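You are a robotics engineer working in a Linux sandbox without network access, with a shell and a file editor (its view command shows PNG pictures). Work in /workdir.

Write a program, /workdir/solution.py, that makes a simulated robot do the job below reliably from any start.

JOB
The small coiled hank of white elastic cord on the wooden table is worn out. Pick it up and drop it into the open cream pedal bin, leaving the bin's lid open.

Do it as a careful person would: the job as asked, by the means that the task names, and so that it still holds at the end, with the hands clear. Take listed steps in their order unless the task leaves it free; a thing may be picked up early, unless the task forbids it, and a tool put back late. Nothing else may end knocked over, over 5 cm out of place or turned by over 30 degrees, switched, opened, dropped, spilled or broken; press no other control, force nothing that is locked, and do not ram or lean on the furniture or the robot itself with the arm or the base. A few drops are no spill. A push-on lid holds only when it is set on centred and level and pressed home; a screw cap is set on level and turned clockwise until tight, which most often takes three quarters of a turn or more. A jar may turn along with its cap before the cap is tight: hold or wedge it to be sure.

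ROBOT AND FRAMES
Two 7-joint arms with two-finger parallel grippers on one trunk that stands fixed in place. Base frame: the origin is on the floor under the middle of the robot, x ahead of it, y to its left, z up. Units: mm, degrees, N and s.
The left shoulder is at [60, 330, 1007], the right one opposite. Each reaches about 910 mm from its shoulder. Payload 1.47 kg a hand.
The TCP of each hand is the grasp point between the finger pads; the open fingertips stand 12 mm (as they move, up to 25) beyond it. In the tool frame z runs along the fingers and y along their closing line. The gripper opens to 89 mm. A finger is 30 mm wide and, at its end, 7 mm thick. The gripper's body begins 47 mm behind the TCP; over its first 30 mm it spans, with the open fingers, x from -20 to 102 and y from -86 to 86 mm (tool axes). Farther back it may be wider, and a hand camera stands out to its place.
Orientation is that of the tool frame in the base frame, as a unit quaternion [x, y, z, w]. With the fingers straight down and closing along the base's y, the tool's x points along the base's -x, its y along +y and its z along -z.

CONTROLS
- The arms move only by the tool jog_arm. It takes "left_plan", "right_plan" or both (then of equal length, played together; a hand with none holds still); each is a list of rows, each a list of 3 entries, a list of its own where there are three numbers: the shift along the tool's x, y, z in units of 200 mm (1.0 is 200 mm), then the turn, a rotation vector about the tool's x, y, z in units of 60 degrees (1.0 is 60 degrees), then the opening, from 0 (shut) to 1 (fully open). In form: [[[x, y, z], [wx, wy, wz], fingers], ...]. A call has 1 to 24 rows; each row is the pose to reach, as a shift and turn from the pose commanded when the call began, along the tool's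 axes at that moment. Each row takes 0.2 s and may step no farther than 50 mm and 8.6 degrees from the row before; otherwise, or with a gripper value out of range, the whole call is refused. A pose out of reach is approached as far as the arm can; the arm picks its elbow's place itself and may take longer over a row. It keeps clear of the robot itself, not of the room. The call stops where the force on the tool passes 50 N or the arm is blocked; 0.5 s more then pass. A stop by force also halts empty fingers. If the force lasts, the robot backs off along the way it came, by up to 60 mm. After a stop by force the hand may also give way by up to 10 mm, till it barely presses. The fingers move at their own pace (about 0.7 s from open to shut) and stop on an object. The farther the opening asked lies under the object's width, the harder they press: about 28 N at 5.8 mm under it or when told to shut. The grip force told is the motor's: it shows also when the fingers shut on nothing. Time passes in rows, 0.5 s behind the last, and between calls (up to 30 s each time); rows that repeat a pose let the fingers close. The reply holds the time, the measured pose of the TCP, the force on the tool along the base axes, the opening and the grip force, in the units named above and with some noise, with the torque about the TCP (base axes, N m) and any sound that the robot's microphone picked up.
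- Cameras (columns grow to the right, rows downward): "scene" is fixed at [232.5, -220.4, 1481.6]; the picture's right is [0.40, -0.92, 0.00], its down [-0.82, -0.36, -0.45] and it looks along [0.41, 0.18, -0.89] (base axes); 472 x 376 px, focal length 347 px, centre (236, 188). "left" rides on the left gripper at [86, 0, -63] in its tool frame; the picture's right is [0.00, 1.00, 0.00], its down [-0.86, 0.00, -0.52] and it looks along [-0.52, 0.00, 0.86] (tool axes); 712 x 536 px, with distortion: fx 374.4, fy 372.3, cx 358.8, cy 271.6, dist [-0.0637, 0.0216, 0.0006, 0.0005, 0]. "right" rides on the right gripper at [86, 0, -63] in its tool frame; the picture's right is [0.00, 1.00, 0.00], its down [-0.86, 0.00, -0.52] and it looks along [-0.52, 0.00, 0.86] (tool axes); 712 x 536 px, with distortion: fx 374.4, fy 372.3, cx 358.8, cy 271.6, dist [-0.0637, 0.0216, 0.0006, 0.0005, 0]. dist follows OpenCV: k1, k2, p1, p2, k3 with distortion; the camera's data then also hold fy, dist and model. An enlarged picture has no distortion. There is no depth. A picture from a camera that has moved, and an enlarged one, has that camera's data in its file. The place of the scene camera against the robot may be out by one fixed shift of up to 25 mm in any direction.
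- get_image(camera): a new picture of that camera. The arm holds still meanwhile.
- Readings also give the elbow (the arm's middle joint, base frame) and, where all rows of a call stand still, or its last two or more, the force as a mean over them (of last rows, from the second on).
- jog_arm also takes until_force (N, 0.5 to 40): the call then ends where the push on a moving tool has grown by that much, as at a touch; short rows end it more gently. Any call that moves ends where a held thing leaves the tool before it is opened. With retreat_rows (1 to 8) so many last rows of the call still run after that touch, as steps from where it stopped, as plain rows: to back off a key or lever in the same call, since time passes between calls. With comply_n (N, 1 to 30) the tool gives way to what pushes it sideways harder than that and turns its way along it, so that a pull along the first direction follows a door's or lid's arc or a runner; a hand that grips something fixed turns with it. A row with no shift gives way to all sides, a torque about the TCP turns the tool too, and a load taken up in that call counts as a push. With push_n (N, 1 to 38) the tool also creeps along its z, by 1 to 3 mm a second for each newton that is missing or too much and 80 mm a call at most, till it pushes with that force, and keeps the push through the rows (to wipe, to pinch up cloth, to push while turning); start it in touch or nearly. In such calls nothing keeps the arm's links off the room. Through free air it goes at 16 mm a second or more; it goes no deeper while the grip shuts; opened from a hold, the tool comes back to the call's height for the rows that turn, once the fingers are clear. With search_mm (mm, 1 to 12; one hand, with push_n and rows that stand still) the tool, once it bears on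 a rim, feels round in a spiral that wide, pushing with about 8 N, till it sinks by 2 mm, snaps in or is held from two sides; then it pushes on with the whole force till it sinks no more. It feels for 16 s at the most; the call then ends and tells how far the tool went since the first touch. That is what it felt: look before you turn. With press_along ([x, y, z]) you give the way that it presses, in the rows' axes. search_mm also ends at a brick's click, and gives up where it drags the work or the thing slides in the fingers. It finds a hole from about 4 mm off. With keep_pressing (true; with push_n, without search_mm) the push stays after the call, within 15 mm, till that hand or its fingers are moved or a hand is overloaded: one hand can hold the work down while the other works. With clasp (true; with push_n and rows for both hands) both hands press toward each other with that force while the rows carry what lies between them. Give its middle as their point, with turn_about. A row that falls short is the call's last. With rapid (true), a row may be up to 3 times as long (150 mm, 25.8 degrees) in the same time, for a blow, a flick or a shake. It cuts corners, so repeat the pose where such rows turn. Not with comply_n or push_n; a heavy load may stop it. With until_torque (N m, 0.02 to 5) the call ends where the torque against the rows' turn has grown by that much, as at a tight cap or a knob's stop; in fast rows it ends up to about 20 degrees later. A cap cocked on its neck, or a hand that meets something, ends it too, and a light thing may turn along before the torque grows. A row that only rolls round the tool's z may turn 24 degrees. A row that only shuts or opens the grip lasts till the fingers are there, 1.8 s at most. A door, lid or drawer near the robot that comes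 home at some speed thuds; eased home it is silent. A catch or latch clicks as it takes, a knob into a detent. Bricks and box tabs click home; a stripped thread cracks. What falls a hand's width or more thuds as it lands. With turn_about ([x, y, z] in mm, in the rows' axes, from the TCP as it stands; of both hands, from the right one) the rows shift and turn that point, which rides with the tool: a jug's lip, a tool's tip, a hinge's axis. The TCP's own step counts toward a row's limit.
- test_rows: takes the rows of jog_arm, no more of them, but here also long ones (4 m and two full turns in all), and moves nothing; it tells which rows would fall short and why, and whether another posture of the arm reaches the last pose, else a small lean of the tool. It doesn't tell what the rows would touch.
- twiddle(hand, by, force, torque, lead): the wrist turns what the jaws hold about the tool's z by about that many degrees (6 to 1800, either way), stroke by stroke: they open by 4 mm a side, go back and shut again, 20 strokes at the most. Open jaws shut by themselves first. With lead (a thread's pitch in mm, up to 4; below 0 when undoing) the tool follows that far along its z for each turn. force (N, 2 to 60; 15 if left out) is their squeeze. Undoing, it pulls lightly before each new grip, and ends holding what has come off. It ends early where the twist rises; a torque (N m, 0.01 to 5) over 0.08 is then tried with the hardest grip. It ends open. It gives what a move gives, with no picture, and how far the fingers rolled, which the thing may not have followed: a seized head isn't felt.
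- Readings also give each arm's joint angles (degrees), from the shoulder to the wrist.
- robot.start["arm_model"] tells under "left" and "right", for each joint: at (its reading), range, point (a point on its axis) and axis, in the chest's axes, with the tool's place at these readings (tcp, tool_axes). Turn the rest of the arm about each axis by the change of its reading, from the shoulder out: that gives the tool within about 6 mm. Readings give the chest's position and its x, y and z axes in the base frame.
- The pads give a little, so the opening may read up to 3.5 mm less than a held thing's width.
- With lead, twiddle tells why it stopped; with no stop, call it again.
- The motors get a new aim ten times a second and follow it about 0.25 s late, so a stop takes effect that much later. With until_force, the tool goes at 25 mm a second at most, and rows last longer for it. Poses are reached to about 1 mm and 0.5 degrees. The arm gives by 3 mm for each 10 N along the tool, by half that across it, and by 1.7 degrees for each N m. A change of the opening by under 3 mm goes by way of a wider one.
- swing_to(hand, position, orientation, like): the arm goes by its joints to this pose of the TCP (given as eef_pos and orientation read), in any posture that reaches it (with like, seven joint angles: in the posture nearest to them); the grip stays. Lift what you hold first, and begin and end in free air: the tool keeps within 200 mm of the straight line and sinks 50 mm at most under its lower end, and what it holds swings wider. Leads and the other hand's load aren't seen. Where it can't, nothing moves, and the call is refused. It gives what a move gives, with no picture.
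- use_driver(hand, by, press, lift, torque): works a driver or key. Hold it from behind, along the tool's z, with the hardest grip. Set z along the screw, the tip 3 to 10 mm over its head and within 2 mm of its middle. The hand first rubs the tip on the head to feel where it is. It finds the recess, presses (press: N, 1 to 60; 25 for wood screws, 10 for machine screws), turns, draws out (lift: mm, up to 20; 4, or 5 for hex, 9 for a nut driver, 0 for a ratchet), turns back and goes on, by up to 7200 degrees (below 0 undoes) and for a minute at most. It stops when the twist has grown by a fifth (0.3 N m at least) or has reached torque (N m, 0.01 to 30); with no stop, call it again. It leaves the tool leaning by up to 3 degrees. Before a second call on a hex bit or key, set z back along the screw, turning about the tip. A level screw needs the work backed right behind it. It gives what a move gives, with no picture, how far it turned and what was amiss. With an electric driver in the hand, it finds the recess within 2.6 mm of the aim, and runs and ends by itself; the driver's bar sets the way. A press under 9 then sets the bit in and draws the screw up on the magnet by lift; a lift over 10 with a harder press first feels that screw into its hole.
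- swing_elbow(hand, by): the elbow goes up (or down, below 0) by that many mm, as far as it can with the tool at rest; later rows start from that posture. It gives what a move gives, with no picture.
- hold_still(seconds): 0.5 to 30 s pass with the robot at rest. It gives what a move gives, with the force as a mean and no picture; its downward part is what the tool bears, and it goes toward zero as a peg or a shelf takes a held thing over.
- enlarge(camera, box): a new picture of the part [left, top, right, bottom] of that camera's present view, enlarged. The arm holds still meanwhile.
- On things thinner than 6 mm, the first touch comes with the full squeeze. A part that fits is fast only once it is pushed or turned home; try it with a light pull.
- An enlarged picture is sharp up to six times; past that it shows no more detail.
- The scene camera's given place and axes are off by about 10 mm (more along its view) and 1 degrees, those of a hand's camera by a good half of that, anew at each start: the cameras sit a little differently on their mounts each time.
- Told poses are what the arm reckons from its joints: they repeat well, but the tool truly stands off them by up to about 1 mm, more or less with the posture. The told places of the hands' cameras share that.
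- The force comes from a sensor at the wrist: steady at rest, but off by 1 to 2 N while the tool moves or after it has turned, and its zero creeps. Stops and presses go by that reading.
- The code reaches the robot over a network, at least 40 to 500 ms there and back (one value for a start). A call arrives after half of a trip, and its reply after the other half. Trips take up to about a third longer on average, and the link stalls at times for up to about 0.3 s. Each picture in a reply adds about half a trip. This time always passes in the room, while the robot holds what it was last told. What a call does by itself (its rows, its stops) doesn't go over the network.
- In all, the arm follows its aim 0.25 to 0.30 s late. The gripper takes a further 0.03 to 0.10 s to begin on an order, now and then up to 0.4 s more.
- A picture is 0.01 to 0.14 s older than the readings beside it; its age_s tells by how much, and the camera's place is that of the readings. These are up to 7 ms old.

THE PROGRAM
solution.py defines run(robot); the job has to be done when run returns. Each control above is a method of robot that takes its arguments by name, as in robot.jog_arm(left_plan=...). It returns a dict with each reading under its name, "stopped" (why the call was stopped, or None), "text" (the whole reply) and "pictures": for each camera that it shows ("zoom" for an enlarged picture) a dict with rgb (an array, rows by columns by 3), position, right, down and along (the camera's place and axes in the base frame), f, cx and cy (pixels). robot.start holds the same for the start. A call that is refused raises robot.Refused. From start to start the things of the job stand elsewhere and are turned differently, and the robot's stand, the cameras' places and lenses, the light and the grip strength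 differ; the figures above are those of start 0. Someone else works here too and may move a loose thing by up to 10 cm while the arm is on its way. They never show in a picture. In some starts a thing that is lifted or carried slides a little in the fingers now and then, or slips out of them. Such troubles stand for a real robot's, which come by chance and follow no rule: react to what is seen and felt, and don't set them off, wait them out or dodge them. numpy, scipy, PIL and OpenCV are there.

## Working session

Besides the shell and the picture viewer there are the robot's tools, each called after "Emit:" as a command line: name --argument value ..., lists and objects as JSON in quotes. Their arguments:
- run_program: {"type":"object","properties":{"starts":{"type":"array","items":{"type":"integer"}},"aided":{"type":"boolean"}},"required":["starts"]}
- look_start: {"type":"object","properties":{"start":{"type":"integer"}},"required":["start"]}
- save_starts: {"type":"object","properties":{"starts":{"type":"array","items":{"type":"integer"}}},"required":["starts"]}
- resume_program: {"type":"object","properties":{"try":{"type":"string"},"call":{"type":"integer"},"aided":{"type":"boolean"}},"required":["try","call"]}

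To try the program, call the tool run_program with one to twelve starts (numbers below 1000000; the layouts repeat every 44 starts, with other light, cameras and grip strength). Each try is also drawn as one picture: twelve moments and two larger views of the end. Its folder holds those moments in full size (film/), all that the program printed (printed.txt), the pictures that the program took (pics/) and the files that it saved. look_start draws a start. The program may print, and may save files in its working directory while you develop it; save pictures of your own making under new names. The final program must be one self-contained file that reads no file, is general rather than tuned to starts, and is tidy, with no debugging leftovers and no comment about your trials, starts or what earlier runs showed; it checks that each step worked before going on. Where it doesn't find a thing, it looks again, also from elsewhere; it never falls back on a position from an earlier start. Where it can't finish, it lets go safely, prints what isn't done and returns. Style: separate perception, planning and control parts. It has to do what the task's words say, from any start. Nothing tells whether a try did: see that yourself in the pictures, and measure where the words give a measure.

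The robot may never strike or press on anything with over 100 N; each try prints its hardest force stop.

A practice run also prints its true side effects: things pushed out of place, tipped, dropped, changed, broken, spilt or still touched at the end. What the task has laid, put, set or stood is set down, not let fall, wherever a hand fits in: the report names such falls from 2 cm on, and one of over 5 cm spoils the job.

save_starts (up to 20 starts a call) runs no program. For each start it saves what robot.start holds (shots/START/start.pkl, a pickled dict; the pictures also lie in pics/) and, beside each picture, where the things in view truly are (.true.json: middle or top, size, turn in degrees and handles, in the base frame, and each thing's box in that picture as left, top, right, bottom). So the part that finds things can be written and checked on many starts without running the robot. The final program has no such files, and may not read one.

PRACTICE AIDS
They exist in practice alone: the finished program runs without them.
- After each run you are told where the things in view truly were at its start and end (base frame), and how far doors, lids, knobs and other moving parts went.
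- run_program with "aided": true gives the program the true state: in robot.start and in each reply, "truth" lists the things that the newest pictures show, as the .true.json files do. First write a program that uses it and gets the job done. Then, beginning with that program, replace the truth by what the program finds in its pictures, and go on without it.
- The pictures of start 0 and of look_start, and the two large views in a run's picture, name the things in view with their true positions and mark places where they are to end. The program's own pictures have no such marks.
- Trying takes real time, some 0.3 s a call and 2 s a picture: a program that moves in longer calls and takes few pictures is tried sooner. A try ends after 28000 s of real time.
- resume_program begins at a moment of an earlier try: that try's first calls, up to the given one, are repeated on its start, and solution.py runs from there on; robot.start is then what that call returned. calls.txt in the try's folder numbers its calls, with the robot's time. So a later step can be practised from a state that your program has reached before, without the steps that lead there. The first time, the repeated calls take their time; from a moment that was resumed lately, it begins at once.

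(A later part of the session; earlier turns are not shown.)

```bash
cd /workdir && cat src/c_hank.py src/d_bin.py src/e_terrain.py
```

```text
def turned(shape, yaw, side):
    return shape[..., :1] * level(yaw) + side * shape[..., 1:] * level(yaw + 90)


@dataclass
class Hank:
    centre: np.ndarray
    yaw: float
    side: int  # 1 the usual way up, -1 turned over
    score: float = 0.0

    @property
    def outline(self):
        return self.centre + turned(HANK_OUTLINE, self.yaw, self.side)

    @property
    def ground(self):
        return self.centre[2] - HANK_THICKNESS / 2

    def width(self, direction):
        return float(np.ptp(self.outline @ level(direction)))

    def lies_as(self, other, distance):
        return (span(self.centre, other.centre) < distance and self.side == other.side
                and abs(wrap(self.yaw - other.yaw)) < 15)


def pink_spots(view, around, radius, count, least_strength=0.03):
    """Places on the level of `around` where a spot of the band's size is pinker than all that surrounds it."""
    step = max(radius / 400, 0.6)
    grid = level_grid(around, radius, step)
    red, green, blue = np.log(view.colours(grid) + 15).transpose(2, 0, 1)
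    pink = cv2.GaussianBlur(red + blue - 2 * green, (0, 0), 1.5 / step)
    reach = round(10 / step)
    ring = cv2.circle(np.zeros((2 * reach + 1,) * 2, np.uint8), (reach, reach), reach, 1)
    strength = (pink - cv2.dilate(pink, ring)) * (view.shows(grid) & (span(grid, around) < radius))
    peaks = (strength == ndimage.maximum_filter(strength, 3 * reach)) & (strength > least_strength)
    return grid[peaks][np.argsort(-strength[peaks])[:count]]


def fit_hank(view, spot):
    """Best pose of the hank's outline round a pink spot.

    The score is the share of the outline's pattern that colour and texture explain, whatever the hank lies on.
    """
    step, slack = 0.5, 7
    grid = level_grid(spot, 27, step)
    colours = view.colours(grid)
    log = np.log(cv2.GaussianBlur(colours, (0, 0), 1.2) + 15)
    detail = np.abs(np.log(colours[..., 1] + 15) - log[..., 1])
    features = np.dstack([log, np.sqrt(cv2.GaussianBlur(detail, (0, 0), 1.5))])
    used = (span(grid, spot) > 4.5) & (span(grid, spot) < 27) & view.shows(grid)
    if used.sum() < 4000:
        return Hank(spot, 0.0, 1)
    samples = features[used] - features[used].mean(0)
    spread, directions = np.linalg.eigh(samples.T @ samples / len(samples))
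    planes = np.zeros((5, *used.shape), np.float32)
    planes[:4, used] = (samples @ directions / np.sqrt(spread + 2e-5)).T
    planes[4] = used
    middle = len(used) // 2 - slack

    def fit(yaw, side):
        pattern = np.zeros((2 * middle + 1,) * 2, np.float32)
        corners = turned(HANK_OUTLINE - HANK_BAND, yaw, side)[:, :2] / step + middle
        cv2.fillPoly(pattern, [np.round(corners * 16).astype(np.int32)], 1.0, shift=4)
        means = np.array([cv2.matchTemplate(plane, pattern, cv2.TM_CCORR) for plane in planes]) / len(samples)
        scores = (means[:4] ** 2).sum(0) / np.maximum(means[4] * (1 - means[4]), 0.06)
        row, column = np.unravel_index(scores.argmax(), scores.shape)
        band = spot + step * np.array([column - slack, row - slack, 0])
        return Hank(band - turned(HANK_BAND, yaw, side), yaw, side, float(scores.max()))

    best = max((fit(yaw, side) for yaw in range(0, 360, 12) for side in (1, -1)), key=lambda hank: hank.score)
    return max((fit(best.yaw + turn, best.side) for turn in range(-8, 9, 2)), key=lambda hank: hank.score)


def find_hank(view, around, radius, least_score=0.55):
    """The hank within `radius` of `around`, lying on that level, or None."""
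    fits = [fit_hank(view, spot) for spot in pink_spots(view, around, radius, 4)]
    return max((hank for hank in fits if hank.score > least_score), key=lambda hank: hank.score, default=None)


@dataclass
class Bin:
    centre: np.ndarray  # the middle of the rim
    lid_side: float = None  # bearing of the upright lid from there; None where furniture hides it

    @property
    def rim(self):
        return self.centre + BIN_RADIUS * level(np.arange(0, 360, 3.0))

    @property
    def lid_edge(self):
        if self.lid_side is None:
            return np.empty((0, 3))
        turn = np.radians(np.arange(-20, 201, 3))[:, None]
        middle = at_height(self.centre + LID_OFFSET * level(self.lid_side), LID_LEVEL)
        return middle + BIN_RADIUS * (np.cos(turn) * level(self.lid_side + 90) + np.sin(turn) * UP)


def bin_mouths(view, around, radius, least_score):
    """Middles of dark discs as wide and as high as the bin's mouth, the most convincing first."""
    step, pad = 4.0, 40
    grid = level_grid(at_height(around, BIN_HEIGHT), radius + pad * step, step)
    shown = view.shows(grid)
    light = np.log(cv2.GaussianBlur(view.colours(grid).mean(2), (0, 0), 0.7) + 8)
    dark = np.clip((np.log(np.percentile(view.rgb, 85)) - light - 0.7) / 0.6, 0, 1)

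    def beside(image, angle, distance):
        x, y = pad + np.round(level(angle)[:2] * distance / step).astype(int)
        return image[y:y + len(image) - 2 * pad, x:x + len(image) - 2 * pad]

    total, count = 0.0, 0
    for angle in np.arange(0, 360, 7.5):
        inside = np.max([beside(light, angle, BIN_RADIUS - inset) for inset in (14, 24)], axis=0)
        outside = np.max([beside(light, angle, BIN_RADIUS + outset) for outset in (-2, 2, 8)], axis=0)
        visible = beside(shown, angle, BIN_RADIUS - 24) & beside(shown, angle, BIN_RADIUS + 8)
        total = total + visible * np.clip((outside - inside) / 0.7, 0, 1) * beside(dark, angle, BIN_RADIUS - 19)
        count = count + visible
    scores = cv2.GaussianBlur(total / np.maximum(count, 30), (0, 0), 0.8)
    peaks = (scores == ndimage.maximum_filter(scores, 41)) & (scores > least_score)
    return list(grid[pad:-pad, pad:-pad][peaks][np.argsort(-scores[peaks])])


def confirm_bin(centre, points):
    """The bin with its lid's side, if the surface points show a raised rim round this mouth."""
    near = points[span(points, centre) < 2 * BIN_RADIUS]
    on_rim = (np.abs(span(near, centre) - BIN_RADIUS) < 25) & (np.abs(near[:, 2] - BIN_HEIGHT) < 60)
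    if on_rim.sum() < 300:
        return None
    weights = (1, 1, 0.4)
    raised = cKDTree(near[near[:, 2] > BIN_HEIGHT + 50] * weights)

    def support(option):
        return np.clip(1 - raised.query(option.lid_edge * weights)[0] / 40, 0, 1).mean()

    best = max((Bin(centre, float(side)) for side in range(0, 360, 3)), key=support)
    return best if support(best) > 0.4 else Bin(centre)


def hank_on_ground(view, points, around):
    """The hank in a view from above, at the height that the surface points give to the ground round it, or None."""
    hank = find_hank(view, around, 400)
    if hank is None:
        return None
    heights = points[(span(points, hank.centre) < 40) & (np.abs(points[:, 2] - around[2]) < 80), 2]
    if len(heights) < 100:
        return None
    return find_hank(view, at_height(hank.centre, np.median(heights) + HANK_THICKNESS / 2), 60)


def table_plane(points, height):
    """Slopes and offset of the bare table top, which lies near this height, or None if the points show too little of it."""
    flat = points[np.abs(points[:, 2] - height) < 30][::7]
    if len(flat) < 4000:
        return None
    terms = np.c_[flat[:, :2], np.ones(len(flat))]
    errors = flat[:, 2] - np.percentile(flat[:, 2], 25)
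    for tolerance in (5, 4, 3, 3, 2):
        close = np.abs(errors) < tolerance
        plane = np.linalg.lstsq(terms[close], flat[close, 2], rcond=None)[0]
        errors = flat[:, 2] - terms @ plane
    return plane


def table_level(points, hank):
    """Height of the bare table top at the hank, which may lie higher, on something else."""
    plane = table_plane(points, hank.ground)
    return hank.ground if plane is None else float(hank.centre[:2] @ plane[:2] + plane[2])


class Terrain:
    """A height map of the room in front of the robot; everything counts as solid down to the floor."""
    CELL = 10.0
    CORNER = np.array([0.0, -1000.0])
    SHAPE = (140, 200)
    OWN_TRUNK = 210.0  # what lies behind this x is the robot itself

    def __init__(self, clouds, bin_, table_height):
        self.bin = bin_
        self.cells = np.stack([*(np.indices(self.SHAPE) * self.CELL + self.CORNER[:, None, None]),
                               np.full(self.SHAPE, table_height)], -1)
        self.top = np.zeros(self.SHAPE)
        self.bare = np.zeros(self.SHAPE, bool)
        for points in clouds:
            self._add(points[points[:, 0] > self.OWN_TRUNK], table_height)
        self.table = self._convex_part(np.abs(self.top - table_height) < 25)
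        self.top[self.table] = np.maximum(self.top[self.table], table_height)
        self.bare = ndimage.binary_closing(self.bare, iterations=3) & self.table & (self.top < table_height + 8)
        for edge in (bin_.rim, bin_.lid_edge):
            np.maximum.at(self.top, self.index(edge), edge[:, 2])
        self._sphere_floors = {}

    def index(self, points):
        cells = np.round((np.asarray(points)[..., :2] - self.CORNER) / self.CELL).astype(int)
        return tuple(np.clip(cells[..., axis], 0, self.SHAPE[axis] - 1) for axis in (0, 1))

    def _add(self, points, table_height):
        """Enter one cloud, levelled by the table top where it shows enough of it."""
        points = points[(span(points, self.bin.centre) > 220) | (points[:, 2] > LID_LEVEL + BIN_RADIUS + 50)]
        plane = table_plane(points, table_height)
        if plane is not None:
            points = points + (table_height - points[:, :2] @ plane[:2] - plane[2])[:, None] * UP
        cell = np.ravel_multi_index(self.index(points), self.SHAPE)
        order = np.lexsort((-points[:, 2], cell))
        cells, first, count = np.unique(cell[order], return_index=True, return_counts=True)
        cells, tops = cells[count > 8], points[order[first[count > 8] + 8], 2]
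        self.top.flat[cells] = np.maximum(self.top.flat[cells], tops)
        self.bare.flat[cells] |= np.abs(tops - table_height) < 5

    def _convex_part(self, mask):
        labels, count = ndimage.label(ndimage.binary_opening(mask))
        hull = np.zeros(self.SHAPE, np.uint8)
        if count:
            largest = labels == 1 + np.bincount(labels.ravel())[1:].argmax()
            cv2.fillConvexPoly(hull, cv2.convexHull(cv2.findNonZero(largest.astype(np.uint8))), 1)
        return hull > 0

    def clears(self, centres, radius):
        """Which spheres of this radius stay off everything."""
        if radius not in self._sphere_floors:
            reach = int(radius / self.CELL)
            squares = radius ** 2 - (self.CELL ** 2 * (np.indices((2 * reach + 1,) * 2) - reach) ** 2).sum(0)
            self._sphere_floors[radius] = ndimage.grey_dilation(self.top, footprint=squares > 0,
                                                                structure=np.sqrt(np.abs(squares)))
        return centres[..., 2] > self._sphere_floors[radius][self.index(centres)]

    def depth_in(self, region):
        return ndimage.distance_transform_edt(region) * self.CELL

    def slip_risk(self):
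        """How bad it is if the hank slips above each cell: harmless on bare table or in the bin, worst on the floor."""
        risk = np.interp(self.depth_in(self.table), (10, 60), (1.0, 0.06)) + 0.15 * (self.table & ~self.bare)
        return np.where(span(self.cells, self.bin.centre) < BIN_RADIUS - 30, 0.06, risk)
```

```bash
cd /workdir && cat src/p_plan.py
```

```text
# ------------------------------------------------------------------------------------------------ planning

WRIST_BEHIND_TIP = 272.0
WRIST_OFFSET = 76.0  # of the wrist joint from the tool's axis
WRIST_REACH = (230.0, 632.0)  # from the shoulder
MOST_TWIST = 125.0  # of the heading against the arm's own direction

# Spheres round the hand, with a margin: middle from the fingertips along the tool's axes, and radius.
FINGER_SPHERE = ((0, 0, -25), 35)
HAND_SPHERES = [((0, 30, -75), 40), ((0, -30, -75), 40), ((86, 0, -91), 55), ((50, 0, -125), 55),
                ((0, 0, -135), 65), ((0, 0, -205), 85), ((0, 0, -WRIST_BEHIND_TIP), 85)]
# Round wrist and forearm: middle from the wrist joint toward the shoulder and outward, and radius.
WRIST_SPHERES = [(0, 0, 90), (0, 55, 80), (80, 55, 75), (80, 0, 85), (160, 25, 90), (240, 0, 90)]

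HEADINGS, TILTS = np.meshgrid(np.arange(-204, 205, 6.0), np.arange(0, 56, 5.0), indexing="ij")
TURN_COSTS = 0.004 * np.hypot(*(np.indices((3, 3)) - 1))
NEVER = 1e6
STRIDE = 44.0
CARRY_HEIGHT = 45.0  # of the fingertips over the table
LOWEST_RELEASE = BIN_HEIGHT + 35
RELAY_COST = 2.0
LOOK_HEIGHT = 1075.0  # of the fingertips, above all that stands in the room

WORK_MIDDLE, WORK_RADIUS = np.array([650.0, 0.0, 0.0]), 800.0
SEARCH_PLACES = [np.array([x, y, 0.0]) for y in (150, -250, 550) for x in (750, 450)]


@dataclass
class Plan:
    """Poses from above the hank to where it is let go: over the bin or, for a relay, above a spot on the table."""
    hand: str
    poses: list
    cost: float
    next_hand: str = None  # the hand that takes over after a relay


def unit(vectors):
    return vectors / np.linalg.norm(vectors, axis=-1, keepdims=True)


def wrist_joint(hand, pose):
    """Its place, and the direction along its axis in which the forearm bulges."""
    along = pose.axes[..., 2]
    behind = pose.tip - WRIST_BEHIND_TIP * along
    axis = unit(np.cross(along, SHOULDERS[hand] - behind))
    return behind + WRIST_OFFSET * np.cross(axis, along), SIDES[hand] * axis


def in_reach(hand, pose, spare=0.0):
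    stretch = np.linalg.norm(wrist_joint(hand, pose)[0] - SHOULDERS[hand], axis=-1)
    twist = np.abs(pose.heading - bearing(SHOULDERS[hand], pose.tip))
    return (stretch > WRIST_REACH[0]) & (stretch < WRIST_REACH[1] - spare) & (twist < MOST_TWIST)


def in_the_clear(hand, pose, terrain, touching=False):
    """Whether hand and forearm stay off the room; `touching` leaves the fingers out."""
    axes, (wrist, outward) = pose.axes, wrist_joint(hand, pose)
    inward = unit(SHOULDERS[hand] - wrist)
    spheres = [(pose.tip + axes @ middle, radius) for middle, radius in HAND_SPHERES + [FINGER_SPHERE] * (not touching)]
    spheres += [(wrist + back * inward + aside * outward, radius) for back, aside, radius in WRIST_SPHERES]
    return np.all([terrain.clears(centres, radius) for centres, radius in spheres], axis=0)


def strides(*corners):
    """Points along straight legs between the corners, at most one stride apart."""
    points = [corners[0]]
    for a, b in zip(corners, corners[1:]):
        points += list(np.linspace(a, b, int(np.ceil(np.linalg.norm(b - a) / STRIDE - 1e-6)) + 1)[1:])
    return points


def paced(poses, stride):
    """The poses after the first, filled in so that no step is longer than the stride or turns too far."""
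    steps = []
    for a, b in zip(poses, poses[1:]):
        length, turn = np.linalg.norm(b.frame.origin - a.frame.origin), np.hypot(b.heading - a.heading, b.tilt - a.tilt)
        for share in np.linspace(0, 1, int(max(length / stride, turn / 7.9)) + 2)[1:]:
            steps.append(Pose(a.tip + share * (b.tip - a.tip), a.heading + share * (b.heading - a.heading),
                              a.tilt + share * (b.tilt - a.tilt)))
    return steps


def cost_off(heading, tilt, weight=1.0):
    """A cost for every orientation that grows with its difference from the given one."""
    return weight * np.hypot(HEADINGS - heading, TILTS - tilt)


class Course:
    """The cheapest way to turn the tool while its tip passes through given points, in reach and in the clear.

    `end_costs[i]` is the cost of ending at point i in each orientation, `wait_costs[i]` that of turning there.
    """

    def __init__(self, hand, tips, terrain, end_costs, wait_costs):
        self.tips, self.end_costs, self.wait_costs = tips, end_costs, wait_costs
        self.costs = [np.full(HEADINGS.shape, NEVER)] * (len(tips) + 1)
        for i in reversed(range(len(tips))):
            poses = Pose(tips[i], HEADINGS, TILTS)
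            barred = NEVER * ~(in_reach(hand, poses) & in_the_clear(hand, poses, terrain))
            cost, last = np.maximum(np.minimum(end_costs[i], self._after_turn(self.costs[i + 1])), barred), None
            while not np.array_equal(cost, last):
                cost, last = np.maximum(np.minimum(cost, self._after_turn(cost) + wait_costs[i]), barred), cost
            self.costs[i] = cost

    @staticmethod
    def _after_turn(cost):
        return ndimage.grey_erosion(cost, structure=-TURN_COSTS, mode="constant", cval=NEVER)

    def best(self, start_costs):
        """The poses and the cost of the cheapest course, or (None, NEVER)."""
        totals = start_costs + self.costs[0]
        if totals.min() >= NEVER:
            return None, NEVER
        i, (row, column), poses = 0, np.unravel_index(totals.argmin(), totals.shape), []
        while True:
            poses.append(Pose(self.tips[i], HEADINGS[row, column], TILTS[row, column]))
            if np.broadcast_to(self.end_costs[i], totals.shape)[row, column] <= self.costs[i][row, column]:
                return poses, float(totals.min())
            options = np.array([np.pad(cost, 1, constant_values=NEVER)[row:row + 3, column:column + 3] + TURN_COSTS
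                                for cost in (self.costs[i] + self.wait_costs[i], self.costs[i + 1])])
            advance, down, right = np.unravel_index(options.argmin(), options.shape)
            i, row, column = i + advance, row + down - 1, column + right - 1


def plan_travel(hand, start, goal, terrain):
    """Poses that take the hand from one pose to another, going up and down at the lower end as steeply as it can."""
    low, high = sorted((start.tip, goal.tip), key=lambda tip: tip[2])
    for share in (0.7, 0.35, 0.0):
        tips = strides(start.tip, low + share * (high[2] - low[2]) * UP, goal.tip)
        end_costs = [NEVER] * (len(tips) - 1) + [cost_off(goal.heading, goal.tilt)]
        poses, cost = Course(hand, tips, terrain, end_costs, [0.02] * len(tips)).best(cost_off(start.heading, start.tilt))
        if cost < 25:
            return poses[1:-1] + [goal]
    return None


def way_back(poses, here):
    """The poses that were passed on the way here, last first."""
    nearest = min(range(len(poses)), key=lambda i: np.linalg.norm(poses[i].frame.carry((100, 0, 0)) - here.frame.carry((100, 0, 0))))
    return poses[nearest::-1]


def nearest_hand(place):
    return min(SHOULDERS, key=lambda hand: span(SHOULDERS[hand], place))


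def parking_pose(hand):
    return Pose(np.array([330.0, 600.0 * SIDES[hand], LOOK_HEIGHT]), 45.0 * SIDES[hand], 0.0)


def overhead_pose(hand, target):
    """A pose from which the hand camera looks straight down, as nearly above the target as the arm reaches."""
    heading = bearing(SHOULDERS[hand], target)
    distances = np.arange(max(span(SHOULDERS[hand], target) - 50, 340), 250, -10)
    tips = (at_height(SHOULDERS[hand] + distance * level(heading), LOOK_HEIGHT) for distance in distances)
    return next(pose for pose in (Pose(tip, heading, 30.0) for tip in tips) if in_reach(hand, pose, spare=30))


def stereo_poses(hand, target):
    pose = overhead_pose(hand, target)
    return [replace(pose, tip=pose.tip + aside * level(pose.heading + 90)) for aside in (30, -30)]


def plan_rise(hand, start, terrain):
    """Poses up to the look height: round what is known to stand there, else straight up and within reach."""
    way = terrain and plan_travel(hand, start, overhead_pose(hand, start.tip), terrain)
    shoulder = SHOULDERS[hand]
    top = shoulder + min(span(shoulder, start.tip), 480) * level(bearing(shoulder, start.tip))
    return way or [replace(start, tip=at_height(top, LOOK_HEIGHT))]


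def grasp_pose(hank, heading, tilt):
    """The pose in which the pads, just clear of the ground, lie on the hank's outermost points."""
    ahead, across, slope = level(heading), level(heading + 90), np.tan(np.radians(np.maximum(tilt, 1e-3)))
    outline = hank.outline - hank.centre
    along, depth = ahead @ outline.T, across @ outline.T
    middle = (depth.max(-1) + depth.min(-1)) / 2
    weights = [np.exp(side * depth / 0.7) for side in (1, -1)]
    contact = sum((weight * along).sum(-1) / weight.sum(-1) for weight in weights) / 2
    half = HANK_THICKNESS / 2
    corner = contact - (np.minimum(FINGER_WIDTH, half / slope) - half * slope) / 2  # the pads' lowest corner
    pose = Pose(at_height(hank.centre, hank.ground + 0.3), heading, tilt)
    offset = middle[..., None] * across + corner[..., None] * ahead + FINGER_WIDTH / 2 * pose.axes[..., 0]
    return replace(pose, tip=pose.tip + offset)


def lean_cost(tilt):
    return 0.7 * (tilt / 30) ** 2


def grasp_costs(hand, hank, terrain, missed=()):
    """For each orientation: how poorly the pads would hold the hank, NEVER where the hand can't get there."""
    poses = grasp_pose(hank, HEADINGS, TILTS)
    off_tail = wrap(hank.side * (HEADINGS + 90 - hank.yaw) - TAIL_NORMAL, 180)
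    costs = np.interp(off_tail, (-62, -42, -27, -12, 0, 12, 30, 48, 70), (4, 3, 1, 0.15, 0, 0.3, 1.2, 3, 4))
    under_fingers = terrain.index([poses.tip + poses.axes @ (x, y, 0) for x in (-20, 0, 15) for y in (-38, -28, 28, 38)])
    tops, broad_tops = terrain.top[under_fingers], ndimage.grey_opening(terrain.top, 5)[under_fingers]
    costs += 3 * (np.maximum(broad_tops - 7, tops - 18).max(0) > hank.ground) + 0.3 * (tops < hank.ground - 20).mean(0)
    costs += lean_cost(TILTS) + np.abs(HEADINGS - bearing(SHOULDERS[hand], hank.centre)) / 500
    costs += sum(np.abs(wrap(HEADINGS - heading, 180)) < 9 for heading in missed)
    return np.where(in_reach(hand, poses, spare=3) & in_the_clear(hand, poses, terrain, touching=True), costs, NEVER)


def safest_turning_point(start, goal, terrain):
    """The point to carry the hank through so that it spends as little of the way as possible over the floor."""
    risk = terrain.slip_risk()
    options = np.vstack([terrain.cells[terrain.depth_in(terrain.table) > 15], start])
    shares = np.linspace(0, 1, 30)[:, None, None]
    totals = sum(risk[terrain.index(end + shares * (options - end))].mean(0) * span(options, end) for end in (start, goal))
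    return at_height(options[(totals + 0.01 * span(options, goal)).argmin()], start[2])


def plan_drop(hand, start, start_costs, terrain):
    """The best way from `start` to a low release over the bin's mouth."""
    risk, centre, plans = terrain.slip_risk(), terrain.bin.centre, []
    over_table = terrain.table[terrain.index(start)]
    routes = [([safest_turning_point(start, centre, terrain)], 0.0)] * bool(over_table) + [([], 0.5)]
    for via, route_cost in routes:
        for drop in [centre, *(centre + 45 * level(np.arange(0, 360, 60.0)))]:
            tips = strides(start, *via, at_height(drop, start[2]), at_height(drop, LOWEST_RELEASE))
            fall_costs = np.interp([tip[2] for tip in tips], (LOWEST_RELEASE, 500, 600, 800), (0, 0.6, 2.5, 8))
            end_costs = [cost + TILTS / 400 if span(tip, drop) < 1 else NEVER for tip, cost in zip(tips, fall_costs)]
            wait_costs = [0.01 + 0.2 * risk[terrain.index(tip)] + 0.03 * (not terrain.table[terrain.index(tip)])
                          for tip in tips]
            poses, cost = Course(hand, tips, terrain, end_costs, wait_costs).best(start_costs)
            if poses:
                plans.append(Plan(hand, poses, cost + route_cost + span(drop, centre) / 150))
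    return min(plans, key=lambda plan: plan.cost, default=None)


def plan_relay(hank, start, grasps, terrain):
    """The best way to move the hank to a spot of bare table from which a hand can take it well and get low at the bin."""
    hand = min(grasps, key=lambda name: grasps[name].min())
    spots = terrain.cells[terrain.depth_in(terrain.bare) > 50]
    if grasps[hand].min() >= NEVER or not len(spots):
        return None
    first = np.unravel_index(grasps[hand].argmin(), HEADINGS.shape)
    start_costs = np.where(grasps[hand] == grasps[hand][first], 0, NEVER)
    plans = []
    for taker, shoulder in SHOULDERS.items():
        spot = spots[(span(spots, shoulder).clip(min=600) + 0.3 * span(spots, terrain.bin.centre)).argmin()]
        facing = bearing(shoulder, spot)
        moved = Hank(at_height(spot, hank.centre[2]), facing + 90 - hank.side * TAIL_NORMAL, hank.side)
        above = at_height(spot, start[2])
        onward = plan_drop(taker, above, grasp_costs(taker, moved, terrain), terrain)
        askew = np.abs(wrap(hank.yaw + HEADINGS - HEADINGS[first] - moved.yaw, 180))
        tips = strides(start, safest_turning_point(start, above, terrain), above)
        end_costs = [NEVER] * (len(tips) - 1) + [askew / 60 + np.abs(TILTS - TILTS[first]) / 10]
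        poses, cost = Course(hand, tips, terrain, end_costs, [0.01] * len(tips)).best(start_costs)
        if onward and poses:
            plans.append(Plan(hand, poses, RELAY_COST + cost + onward.cost, taker))
    return min(plans, key=lambda plan: plan.cost, default=None)


def plan_job(hank, terrain, ready_hand, missed, may_relay):
    """The best plan for the hank as it lies, or None; the hand that is already there is preferred."""
    start = at_height(hank.centre, hank.ground + CARRY_HEIGHT)
    grasps = {hand: grasp_costs(hand, hank, terrain, missed) + 0.4 * (hand != ready_hand) for hand in SHOULDERS}
    plans = [plan_drop(hand, start, costs, terrain) for hand, costs in grasps.items() if costs.min() < NEVER]
    if may_relay and all(plan is None or plan.cost > RELAY_COST for plan in plans):
        plans.append(plan_relay(hank, start, grasps, terrain))
    return min((plan for plan in plans if plan), key=lambda plan: plan.cost, default=None)
```

```bash
cd /workdir && cat src/r_arm.py src/s_job.py; cat dev/dbg.py dev/summ.py dev/lib.py dev/sub.py
```

```text
# ------------------------------------------------------------------------------------------------- control

LIGHT_GRIP = (1.1, 2.8)  # N; ample for the hank, which a hard grip squeezes out of the fingertips
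GRIP_STIFFNESS = 3.3  # N for each mm that the asked gap lies under the hank's width
SLACK_GRIP = 0.45


class Halt(Exception):
    """The job can't go on; the message says why."""


def enlarged(robot, camera, view, points):
    """A view of the part of a camera's present view that shows these points, at most six times enlarged."""
    pixels = view.project(points).reshape(-1, 2)
    half = view.size / 2 * np.clip((np.ptp(pixels, axis=0) / view.size).max(), 1 / 6, 1)
    middle = np.clip((pixels.min(0) + pixels.max(0)) / 2, half, view.size - half)
    reply = robot.enlarge(camera=camera, box=[int(edge) for edge in (*(middle - half), *(middle + half))])
    return View(reply["pictures"]["zoom"], view.tool, view.gap, view.shift)


class Arm:
    """One arm with its gripper and camera."""

    def __init__(self, robot, hand):
        self.robot, self.hand, self.readings = robot, hand, robot.start
        self.aim, self.asked_gap = self.frame, OPEN_GAP
        camera = View(robot.start["pictures"][hand]).frame
        self.tool_in_camera = camera.inverse.then(self.frame)
        self.camera_shift, self.finger_views = np.zeros(3), []

    def read(self, name):
        return np.array(self.readings[f"{self.hand}_{name}"], float)

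    @property
    def frame(self):
        return Frame(self.read("eef_pos"), Rotation.from_quat(self.read("orientation")).as_matrix())

    @property
    def pose(self):
        """The pose that the arm aims at; the last joint tells on which turn its heading lies."""
        _, across, along = self.aim.axes.T
        rough = bearing(SHOULDERS[self.hand], self.aim.origin) + SIDES[self.hand] * self.read("joint angles")[6]
        heading = rough + wrap(np.degrees(np.arctan2(across[0], -across[1])) - rough)
        return Pose(self.aim.carry((0, 0, TIP_SHUT)), heading, np.degrees(np.arctan2(along @ level(heading), -along[2])))

    def _arrived(self, readings, aim):
        """Take in the outcome of a move and tell whether it reached its aim."""
        self.readings = readings
        arrived = not readings["stopped"] and np.linalg.norm(self.frame.origin - aim.origin) < 10
        self.aim = aim if arrived else self.frame
        return arrived

    def _jog(self, frames, **options):
        steps = [self.aim.inverse.then(frame) for frame in frames]
        rows = [[(step.origin / 200).tolist(), (Rotation.from_matrix(step.axes).as_rotvec(degrees=True) / 60).tolist(),
                 self.asked_gap / FULL_GAP] for step in steps]
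        return self._arrived(self.robot.jog_arm(**{f"{self.hand}_plan": rows}, **options), frames[-1])

    def follow(self, poses, stride=47.0, **options):
        """Move through the poses and tell whether the last one was reached."""
        frames = [pose.frame for pose in paced([self.pose, *poses], stride)]
        return all(self._jog(frames[first:first + 24], **options) for first in range(0, len(frames), 24))

    def swing(self, pose):
        """Go through free air to the pose, in an elbow-up posture."""
        side, frame = SIDES[self.hand], pose.frame
        direction = float(bearing(SHOULDERS[self.hand], frame.origin))
        posture = [-side * direction, 15, 0, 105, 0, 55, float(side * wrap(pose.heading - direction))]
        try:
            return self._arrived(self.robot.swing_to(hand=self.hand, position=frame.origin.tolist(), like=posture,
                                                     orientation=Rotation.from_matrix(frame.axes).as_quat().tolist()), frame)
        except self.robot.Refused:
            return self.follow([pose])

    def rise(self, terrain=None):
        """Go up to the height where the hand is clear of everything."""
        pose = self.pose
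        if pose.tip[2] < LOOK_HEIGHT - 20 and not self.follow(plan_rise(self.hand, pose, terrain)):
            raise Halt(f"the {self.hand} hand can't get clear")

    def park(self, terrain=None):
        """Take the hand out of the other one's way and out of the scene camera's view."""
        parked = parking_pose(self.hand)
        if np.linalg.norm(self.pose.tip - parked.tip) > 20:
            self.rise(terrain)
            if not self.swing(parked):
                raise Halt(f"the {self.hand} hand can't be parked")

    def touch_down(self, pose):
        """Sink gently through a pose that is about on the ground; return the ground's height, or None."""
        if not self.follow([pose.raised(18)]):
            return None
        self.follow([pose.raised(-18)], stride=3.0, until_force=3)
        if not self.readings["stopped"]:
            return None
        return self.frame.carry((-FINGER_WIDTH / 2, 0, tip_beyond(self.read("finger_gap"))))[2]

    def set_gap(self, gap):
        self.asked_gap = float(gap)
        self._jog([self.aim] * 2)

    def pinch(self, width):
        """Close on something about this wide, then ease the grip until it is light; tell whether that worked."""
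        self.set_gap(width - 1.5)
        for _ in range(9):
            force = self.read("grip_force")
            if LIGHT_GRIP[0] <= force <= LIGHT_GRIP[1]:
                return True
            if self.asked_gap < width - 6:
                break
            self.set_gap(self.asked_gap + ((force - np.mean(LIGHT_GRIP)) / GRIP_STIFFNESS if force > SLACK_GRIP else -0.6))
        return self.read("grip_force") > SLACK_GRIP

    def holds(self):
        """Whether something is between the pads; a slack grip is read a second time."""
        if self.read("grip_force") < SLACK_GRIP:
            self._jog([self.aim] * 2)
        return self.read("grip_force") >= SLACK_GRIP

    def look(self):
        """A picture from the hand's camera, whose place is corrected by the opened fingers that it shows."""
        view = View(self.robot.get_image(camera=self.hand)["pictures"][self.hand], gap=self.read("finger_gap"))
        view.tool = view.frame.then(self.tool_in_camera)
        if abs(view.gap - OPEN_GAP) < 1:
            self.finger_views = self.finger_views[-2:] + [view]
            shift = mounting_error(self.finger_views)
            self.camera_shift = self.camera_shift if shift is None else shift
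        view.shift = self.camera_shift
        return view


class Job:
    """The steps of the job, each one checked, and what has been learnt about the room."""
    MOST_ATTEMPTS = 12
    MOST_RELAYS = 2

    def __init__(self, robot):
        self.robot = robot
        self.arms = {hand: Arm(robot, hand) for hand in SHOULDERS}
        self.clouds, self.bin, self.terrain = {}, None, None
        self.table_height = USUAL_TABLE_HEIGHT

    def do(self):
        for arm in self.arms.values():
            arm.set_gap(OPEN_GAP)
            arm.rise()
        self.find_bin()
        hand, place, relays, missed, lifted = None, None, 0, [], False
        for _ in range(self.MOST_ATTEMPTS):
            hand, hank = self.look_for_hank(hand, place, lifted)
            if hank is None:
                return
            self.terrain = Terrain(self.clouds.values(), self.bin, self.table_height)
            missed = [(other, heading) for other, heading in missed if other.lies_as(hank, 10)]
            plan = plan_job(hank, self.terrain, hand, [heading for _, heading in missed], relays < self.MOST_RELAYS)
            if plan is None:
                raise Halt("neither hand has a free way to the hank and on to the bin")
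            if plan.hand != hand:
                self.survey(plan.hand, hank.centre)
            arm, hand, place = self.arms[plan.hand], plan.hand, hank.centre
            if not self.grasp(arm, hank, plan.poses[0]):
                missed.append((hank, plan.poses[0].heading))
                continue
            lifted = True
            if not self.lift(arm):
                continue
            if plan.next_hand:
                self.relay(arm, plan.poses)
                hand, place, relays = plan.next_hand, arm.pose.tip, relays + 1
            elif self.drop(arm, plan.poses):
                return
        raise Halt("the hank could not be held all the way to the bin")

    def park(self, but=None):
        for hand, arm in self.arms.items():
            if hand != but:
                arm.park(self.terrain)

    def scene(self):
        return View(self.robot.get_image(camera="scene")["pictures"]["scene"])

    def survey(self, hand, target):
        """Take a stereo pair from above the target; return its last view and its surface points."""
        self.park(but=hand)
        arm, (first_pose, second_pose) = self.arms[hand], stereo_poses(hand, target)
        arm.rise(self.terrain)
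        if not arm.swing(first_pose):
            raise Halt(f"the {hand} hand was stopped on its way to look")
        first = arm.look()
        if not arm.follow([second_pose]):
            raise Halt(f"the {hand} hand was stopped while it looked")
        second = arm.look()
        first.shift = second.shift
        points = stereo_points(first, second)
        self.clouds[(hand, *np.round(target[:2] / 100))] = points  # a new look at a place replaces the old one
        return second, points

    def find_bin(self):
        """Check from above what looks like the bin to the scene camera, then search the whole floor ahead."""
        self.park()
        for place in bin_mouths(self.scene(), WORK_MIDDLE, WORK_RADIUS, 0.3)[:3] + SEARCH_PLACES:
            for _ in range(2):
                view, points = self.survey(nearest_hand(place), place)
                found = (confirm_bin(mouth, points) for mouth in bin_mouths(view, place, 400, 0.5))
                self.bin = next(filter(None, found), None)
                if self.bin is None:
                    break
                if span(self.bin.centre, place) < 100:
                    return
                place = self.bin.centre
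        raise Halt("the open bin was not found")

    def likely_places(self, last_place, lifted):
        """Where to look for the hank, one place after the other; ends early if it shows in the bin."""
        if last_place is not None:
            yield last_place
        if lifted and self.shows_in_bin():
            return
        self.park()
        scene = self.scene()
        for spot in pink_spots(scene, at_height(WORK_MIDDLE, self.table_height), WORK_RADIUS, 6):
            hank = find_hank(enlarged(self.robot, "scene", scene, spot), spot, 40)
            if hank:
                yield hank.centre
        yield from SEARCH_PLACES
        raise Halt("the hank was not found on the table" + lifted * " or in the bin after it left the fingers")

    def look_for_hank(self, hand, last_place, lifted):
        """The hand that stands above the hank and the hank; no hank if it already lies in the bin."""
        for place in self.likely_places(last_place, lifted):
            hand = hand if place is last_place else nearest_hand(place)
            view, points = self.survey(hand, place)
            hank = hank_on_ground(view, points, at_height(place, self.table_height))
            if hank and span(hank.centre, place) > 100:
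                view, points = self.survey(hand, hank.centre)
                hank = hank_on_ground(view, points, hank.centre)
            if hank:
                if self.terrain is None:
                    self.table_height = table_level(points, hank)
                    self.survey(hand, 0.6 * hank.centre + 0.2 * (SHOULDERS[hand] + self.bin.centre))
                return hand, hank
        return hand, None

    def grasp(self, arm, hank, above):
        """Close on the hank in the orientation of `above`; on failure the hand ends open, over the table."""
        def goal():
            return grasp_pose(hank, above.heading, above.tilt)

        def sighted(height, tolerance):
            again = find_hank(arm.look(), at_height(hank.centre, height), 40)
            return again if again and again.lies_as(hank, tolerance) else None

        way = plan_travel(arm.hand, arm.pose, goal().raised(CARRY_HEIGHT), self.terrain)
        if not (way and arm.follow(way) and (hank := sighted(hank.centre[2], 25))):
            return False
        ground = arm.touch_down(goal())
        if ground is not None and (hank := sighted(ground + HANK_THICKNESS / 2, 14)):
            if arm.follow([goal()]) and arm.pinch(hank.width(above.heading + 90)):
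                return True
        arm.set_gap(OPEN_GAP)
        arm.follow([arm.pose.raised(CARRY_HEIGHT)])
        return False

    def lift(self, arm):
        arm.follow([arm.pose.raised(CARRY_HEIGHT)])
        if arm.holds():
            return True
        arm.set_gap(OPEN_GAP)
        return False

    def set_down(self, arm):
        """Lay what the hand still holds on the table below it and come up again with open fingers."""
        above = arm.pose
        if arm.holds():
            arm.touch_down(above.raised(-CARRY_HEIGHT))
        arm.set_gap(OPEN_GAP)
        arm.follow([above])

    def relay(self, arm, poses):
        arm.follow(poses[1:])
        self.set_down(arm)

    def drop(self, arm, poses):
        """Carry the hank to the bin and let it go low over the mouth; tell whether it shows in there."""
        high = [pose for pose in poses if pose.tip[2] > LID_LEVEL + BIN_RADIUS + 40]
        way = poses[len(high):]
        arrived = arm.follow(high[1:]) and arm.holds() and self.bin_still_there(arm)
        if arrived and arm.follow(way) and arm.holds():
            arm.set_gap(OPEN_GAP)
            landed = self.hank_in_bin(arm)
            arm.follow(way_back(poses[len(high) - 1:], arm.pose))
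            return landed or self.shows_in_bin()
        if arm.holds():
            arm.follow(way_back(poses, arm.pose))
            self.set_down(arm)
            self.find_bin()
        else:
            arm.set_gap(OPEN_GAP)
        return False

    def bin_still_there(self, arm):
        for look, tolerance in ((arm.look, 25), (self.scene, 45)):
            mouths = bin_mouths(look(), self.bin.centre, 150, 0.4)
            if mouths:
                return span(mouths[0], self.bin.centre) < tolerance
        return False

    def hank_in_bin(self, arm):
        """Whether the hank's band shows on the bin's bottom."""
        bottom = at_height(self.bin.centre, BIN_BOTTOM + HANK_THICKNESS / 2)
        view = enlarged(self.robot, arm.hand, arm.look(), level_grid(bottom, BIN_RADIUS, BIN_RADIUS))
        return len(pink_spots(view, bottom, BIN_RADIUS, 1, least_strength=0.18)) > 0

    def shows_in_bin(self):
        hand = nearest_hand(self.bin.centre)
        self.survey(hand, self.bin.centre)
        return self.hank_in_bin(self.arms[hand])


def run(robot):
    job = Job(robot)
    try:
        job.do()
        print("Done: the hank lies in the bin.")
    except (Halt, robot.Refused) as reason:
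        print(f"Not done: the hank is not in the bin, because {reason}.")
    try:
        job.park()
    except (Halt, robot.Refused) as reason:
        print(f"Not done: the hands are not both parked, because {reason}.")


# ======================= DEBUG (not part of the final program)
import pickle, time
np.set_printoptions(precision=1, suppress=True, linewidth=200)
_LOG=[]; _TR=open('trace.txt','w')
def _t(*a): print(*a,file=_TR,flush=True)
def _short(v):
    if isinstance(v,Hank): return f'Hank({v.centre} yaw {wrap(v.yaw):.0f} side {v.side} sc {v.score:.2f})'
    if isinstance(v,Pose): return f'Pose({v.tip} {v.heading:.0f} {v.tilt:.0f})'
    if isinstance(v,Plan): return f'Plan({v.hand}>{v.next_hand} cost {v.cost:.2f} n {len(v.poses)} {_short(v.poses[0])}..{_short(v.poses[-1])})'
    if isinstance(v,Bin): return f'Bin({v.centre} {v.lid_side})'
    if isinstance(v,Arm): return v.hand
    if isinstance(v,(list,tuple)): return '['+', '.join(_short(x) for x in v)+']' if len(v)<4 else f'[{len(v)}: ..{_short(v[-1])}]'
    if isinstance(v,np.ndarray): return str(v) if v.size<8 else f'arr{v.shape}'
    if isinstance(v,(float,np.floating)): return f'{v:.1f}'
    if isinstance(v,(View,Terrain,Job)): return ''
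    return str(v)
_D=[0]
def _trace(f,name,pre=False,keep=False):
    def g(*a,**k):
        s=f"{'  '*_D[0]}{name}({', '.join(x for x in map(_short,a) if x)})"
        if pre: _t(s+' ...')
        _D[0]+=1
        try: r=f(*a,**k)
        finally: _D[0]-=1
        _t((f"{'  '*_D[0]}{name}" if pre else s)+' -> '+_short(r))
        if keep: _LOG.append((name,[x.__dict__ if isinstance(x,(Hank,Terrain)) else None for x in a][0:1],None))
        return r
    return g
for _n in ['find_hank','confirm_bin','bin_mouths','plan_job','plan_travel','table_level','mounting_error']: globals()[_n]=_trace(globals()[_n],_n)
for _n in ['survey','find_bin','look_for_hank','grasp','lift','set_down','relay','drop','bin_still_there','hank_in_bin']: setattr(Job,_n,_trace(getattr(Job,_n),_n,True))
for _n in ['follow','touch_down','pinch','holds']: setattr(Arm,_n,_trace(getattr(Arm,_n),_n))
class _Spy:
    def __init__(s,r): s.r=r; s.start=r.start; s.Refused=r.Refused; s.n=0; s.last={k:v for k,v in r.start.items() if k!='pictures'}
    def __getattr__(s,name):
        def call(**k):
            s.n+=1
            try: L=getattr(s.r,name)(**k)
            except s.r.Refused as e: _t('  '*_D[0]+f'#{s.n} {name} REFUSED {e}'); raise
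            if name in('get_image','enlarge'):
                _LOG.append((s.n,name,k,L,s.last)); _t('  '*_D[0]+f"#{s.n} {name} {k} "+' '.join(f"T[{t['name'][:3]} {t['centre']} {t['yaw']}]" for t in L.get('truth',[]) if t['name'][:3] in('ela','ped')))
            else:
                s.last={a:b for a,b in L.items() if a!='pictures'}
                h=k.get('hand') or [a[:-5] for a in k if a.endswith('_plan')][0]
                ex=[l for l in L['text'].split('\n') if not l.startswith(('left_','right_','chest','time_s')) and 'joints allow' not in l]
                _t('  '*_D[0]+f"#{s.n} t{L['time_s']} {name} {h} n{len(k.get(h+'_plan',[]))} {L[h+'_eef_pos']} ask {k[h+'_plan'][-1][2]*88.9 if h+'_plan' in k else 0:.1f} gap {L[h+'_finger_gap']} gf {L[h+'_grip_force']} F {L[h+'_force']} el {np.round(L[h+'_elbow'])} {(L['stopped'] or '')[:70]} {[e for e in ex if not e.startswith('stopped')] or ''}")
            return L
        return call
_run=run
def run(robot):
    try: _run(_Spy(robot))
    finally: pickle.dump(_LOG,open('log.pkl','wb'))
_PL=[]; _pj=plan_job
def plan_job(hank,terrain,*a):
    p=_pj(hank,terrain,*a)
    _PL.append(dict(hank=dict(hank.__dict__),terrain={k:v for k,v in terrain.__dict__.items() if k not in('bin','_sphere_floors')},bin=dict(terrain.bin.__dict__),args=a,poses=p and [dict(q.__dict__) for q in p.poses]))
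    pickle.dump(_PL,open('plans.pkl','wb')); return p
import re,sys,glob
for n in sys.argv[1:]:
  for r in sorted(glob.glob(f'/workdir/runs/{int(n):03d}_start*'),key=lambda r:int(r.split('start')[1])):
    L=open(r+'/trace.txt').read().split('\n'); o=[]; last=''
    for l in L:
        s=l.strip()
        if 'jog_arm' in s: last=re.search(r'gap (\S+) gf (\S+)',s).expand(r'\1/\2')
        if s.startswith('plan_job'):
            m=re.search(r'Plan\((\w)\w*>(\w)\w* cost (\S+) n \d+ Pose\(\[[^]]*\] (\S+) (\S+)\)\.\.Pose\(\[.*?([\d.]+) *\] (\S+) (\S+)\)',s)
            o.append(f'\n     '+','.join(x.split('.')[0] for x in re.search(r'Hank\(\[([^]]*)',s)[1].split())+f' {m[1]}{"" if m[2]=="N" else ">"+m[2]} c{m[3]} h{m[4]} t{m[5]} z{float(m[6]):.0f} t{m[8][:-1]}' if m else 'NOPLAN')
        for k,v in (('grasp -> False','GRASPFAIL'),('lift -> False','LIFTLOSS'),('drop -> False','DROPFAIL'),('drop -> True','ok'),('bin_still_there -> False','BINMOVED'),('hank_in_bin -> False','notseen'),('hank_in_bin -> True','seen')):
            if s.startswith(k): o.append(v)
        if s.startswith('pinch('): o.append(f'pinch {last}')
        if s.startswith('touch_down') and s.endswith('None'): o.append('NOTOUCH')
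        if s.startswith('plan_travel') and s.endswith('None'): o.append('NOTRAVEL')
        if 'REFUSED' in s: o.append('REFUSED')
        if 'held thing left' in s: o.append('LEFT@'+re.search(r'\[[^]]*\]',s)[0])
        elif 'stopped' in s and 'force on the tool changed' not in s: o.append('STOP:'+s[s.index('stopped'):][:70])
        if s.startswith('follow') and s.endswith('False') and 'stopped' not in prev: o.append('SHORT')
        if re.match(r'find_hank.* 28\.5\]',s): o.append('('+s[-8:].strip(')')+')')
        if 'leant' in s: o.append('LEANT:'+s[s.index('leant')-20:][:60])
        prev=s
    print(r.split('/')[-1],f"surveys {sum('survey(' in l for l in L)}",' '.join(o))
from ld import *
import time
for f in sorted(glob.glob('/workdir/src/[0a-q]*.py')): exec(compile(open(f).read(),f,'exec'))
def Tool(last,h): return Frame(np.array(last[h+'_eef_pos']),Rotation.from_quat(last[h+'_orientation']).as_matrix())
def V(d,h=None,shift=(0,0,0)): return View(d['pic'],Tool(d['last'],h) if h else None,d['last'][h+'_finger_gap'] if h else 55,shift)
HK='elastic cord hank'
def draw(T,plan=None,hank=None,s=3):
    c=cv2.applyColorMap(np.interp(T.top,[0,700,740,770,1000],[0,70,100,180,255]).astype(np.uint8),cv2.COLORMAP_TURBO)[:,:,::-1].copy()
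    c[T.table&~T.bare]=c[T.table&~T.bare]*.6
    c=cv2.resize(c,None,fx=s,fy=s,interpolation=cv2.INTER_NEAREST)
    px=lambda p:(int((p[1]-T.CORNER[1]+5)/10*s),int((p[0]-T.CORNER[0]+5)/10*s))
    if plan:
        for p in plan.poses: cv2.line(c,px(p.tip),px(p.tip+level(p.heading)*(15+p.tilt*2)),(255,255,255),1); cv2.circle(c,px(p.tip),2,(255,0,0),-1)
    return np.ascontiguousarray(c[::-1,::-1][20*s:-10*s,15*s:-30*s])
def sub(f,a,b):
    f='/workdir/src/'+f; s=open(f).read(); assert s.count(a)==1,(f,s.count(a),a); open(f,'w').write(s.replace(a,b))
def between(f,a,b,new):
    f='/workdir/src/'+f; s=open(f).read(); i=s.index(a); j=s.index(b,i+1) if b else len(s); open(f,'w').write(s[:i]+new+s[j:])
```

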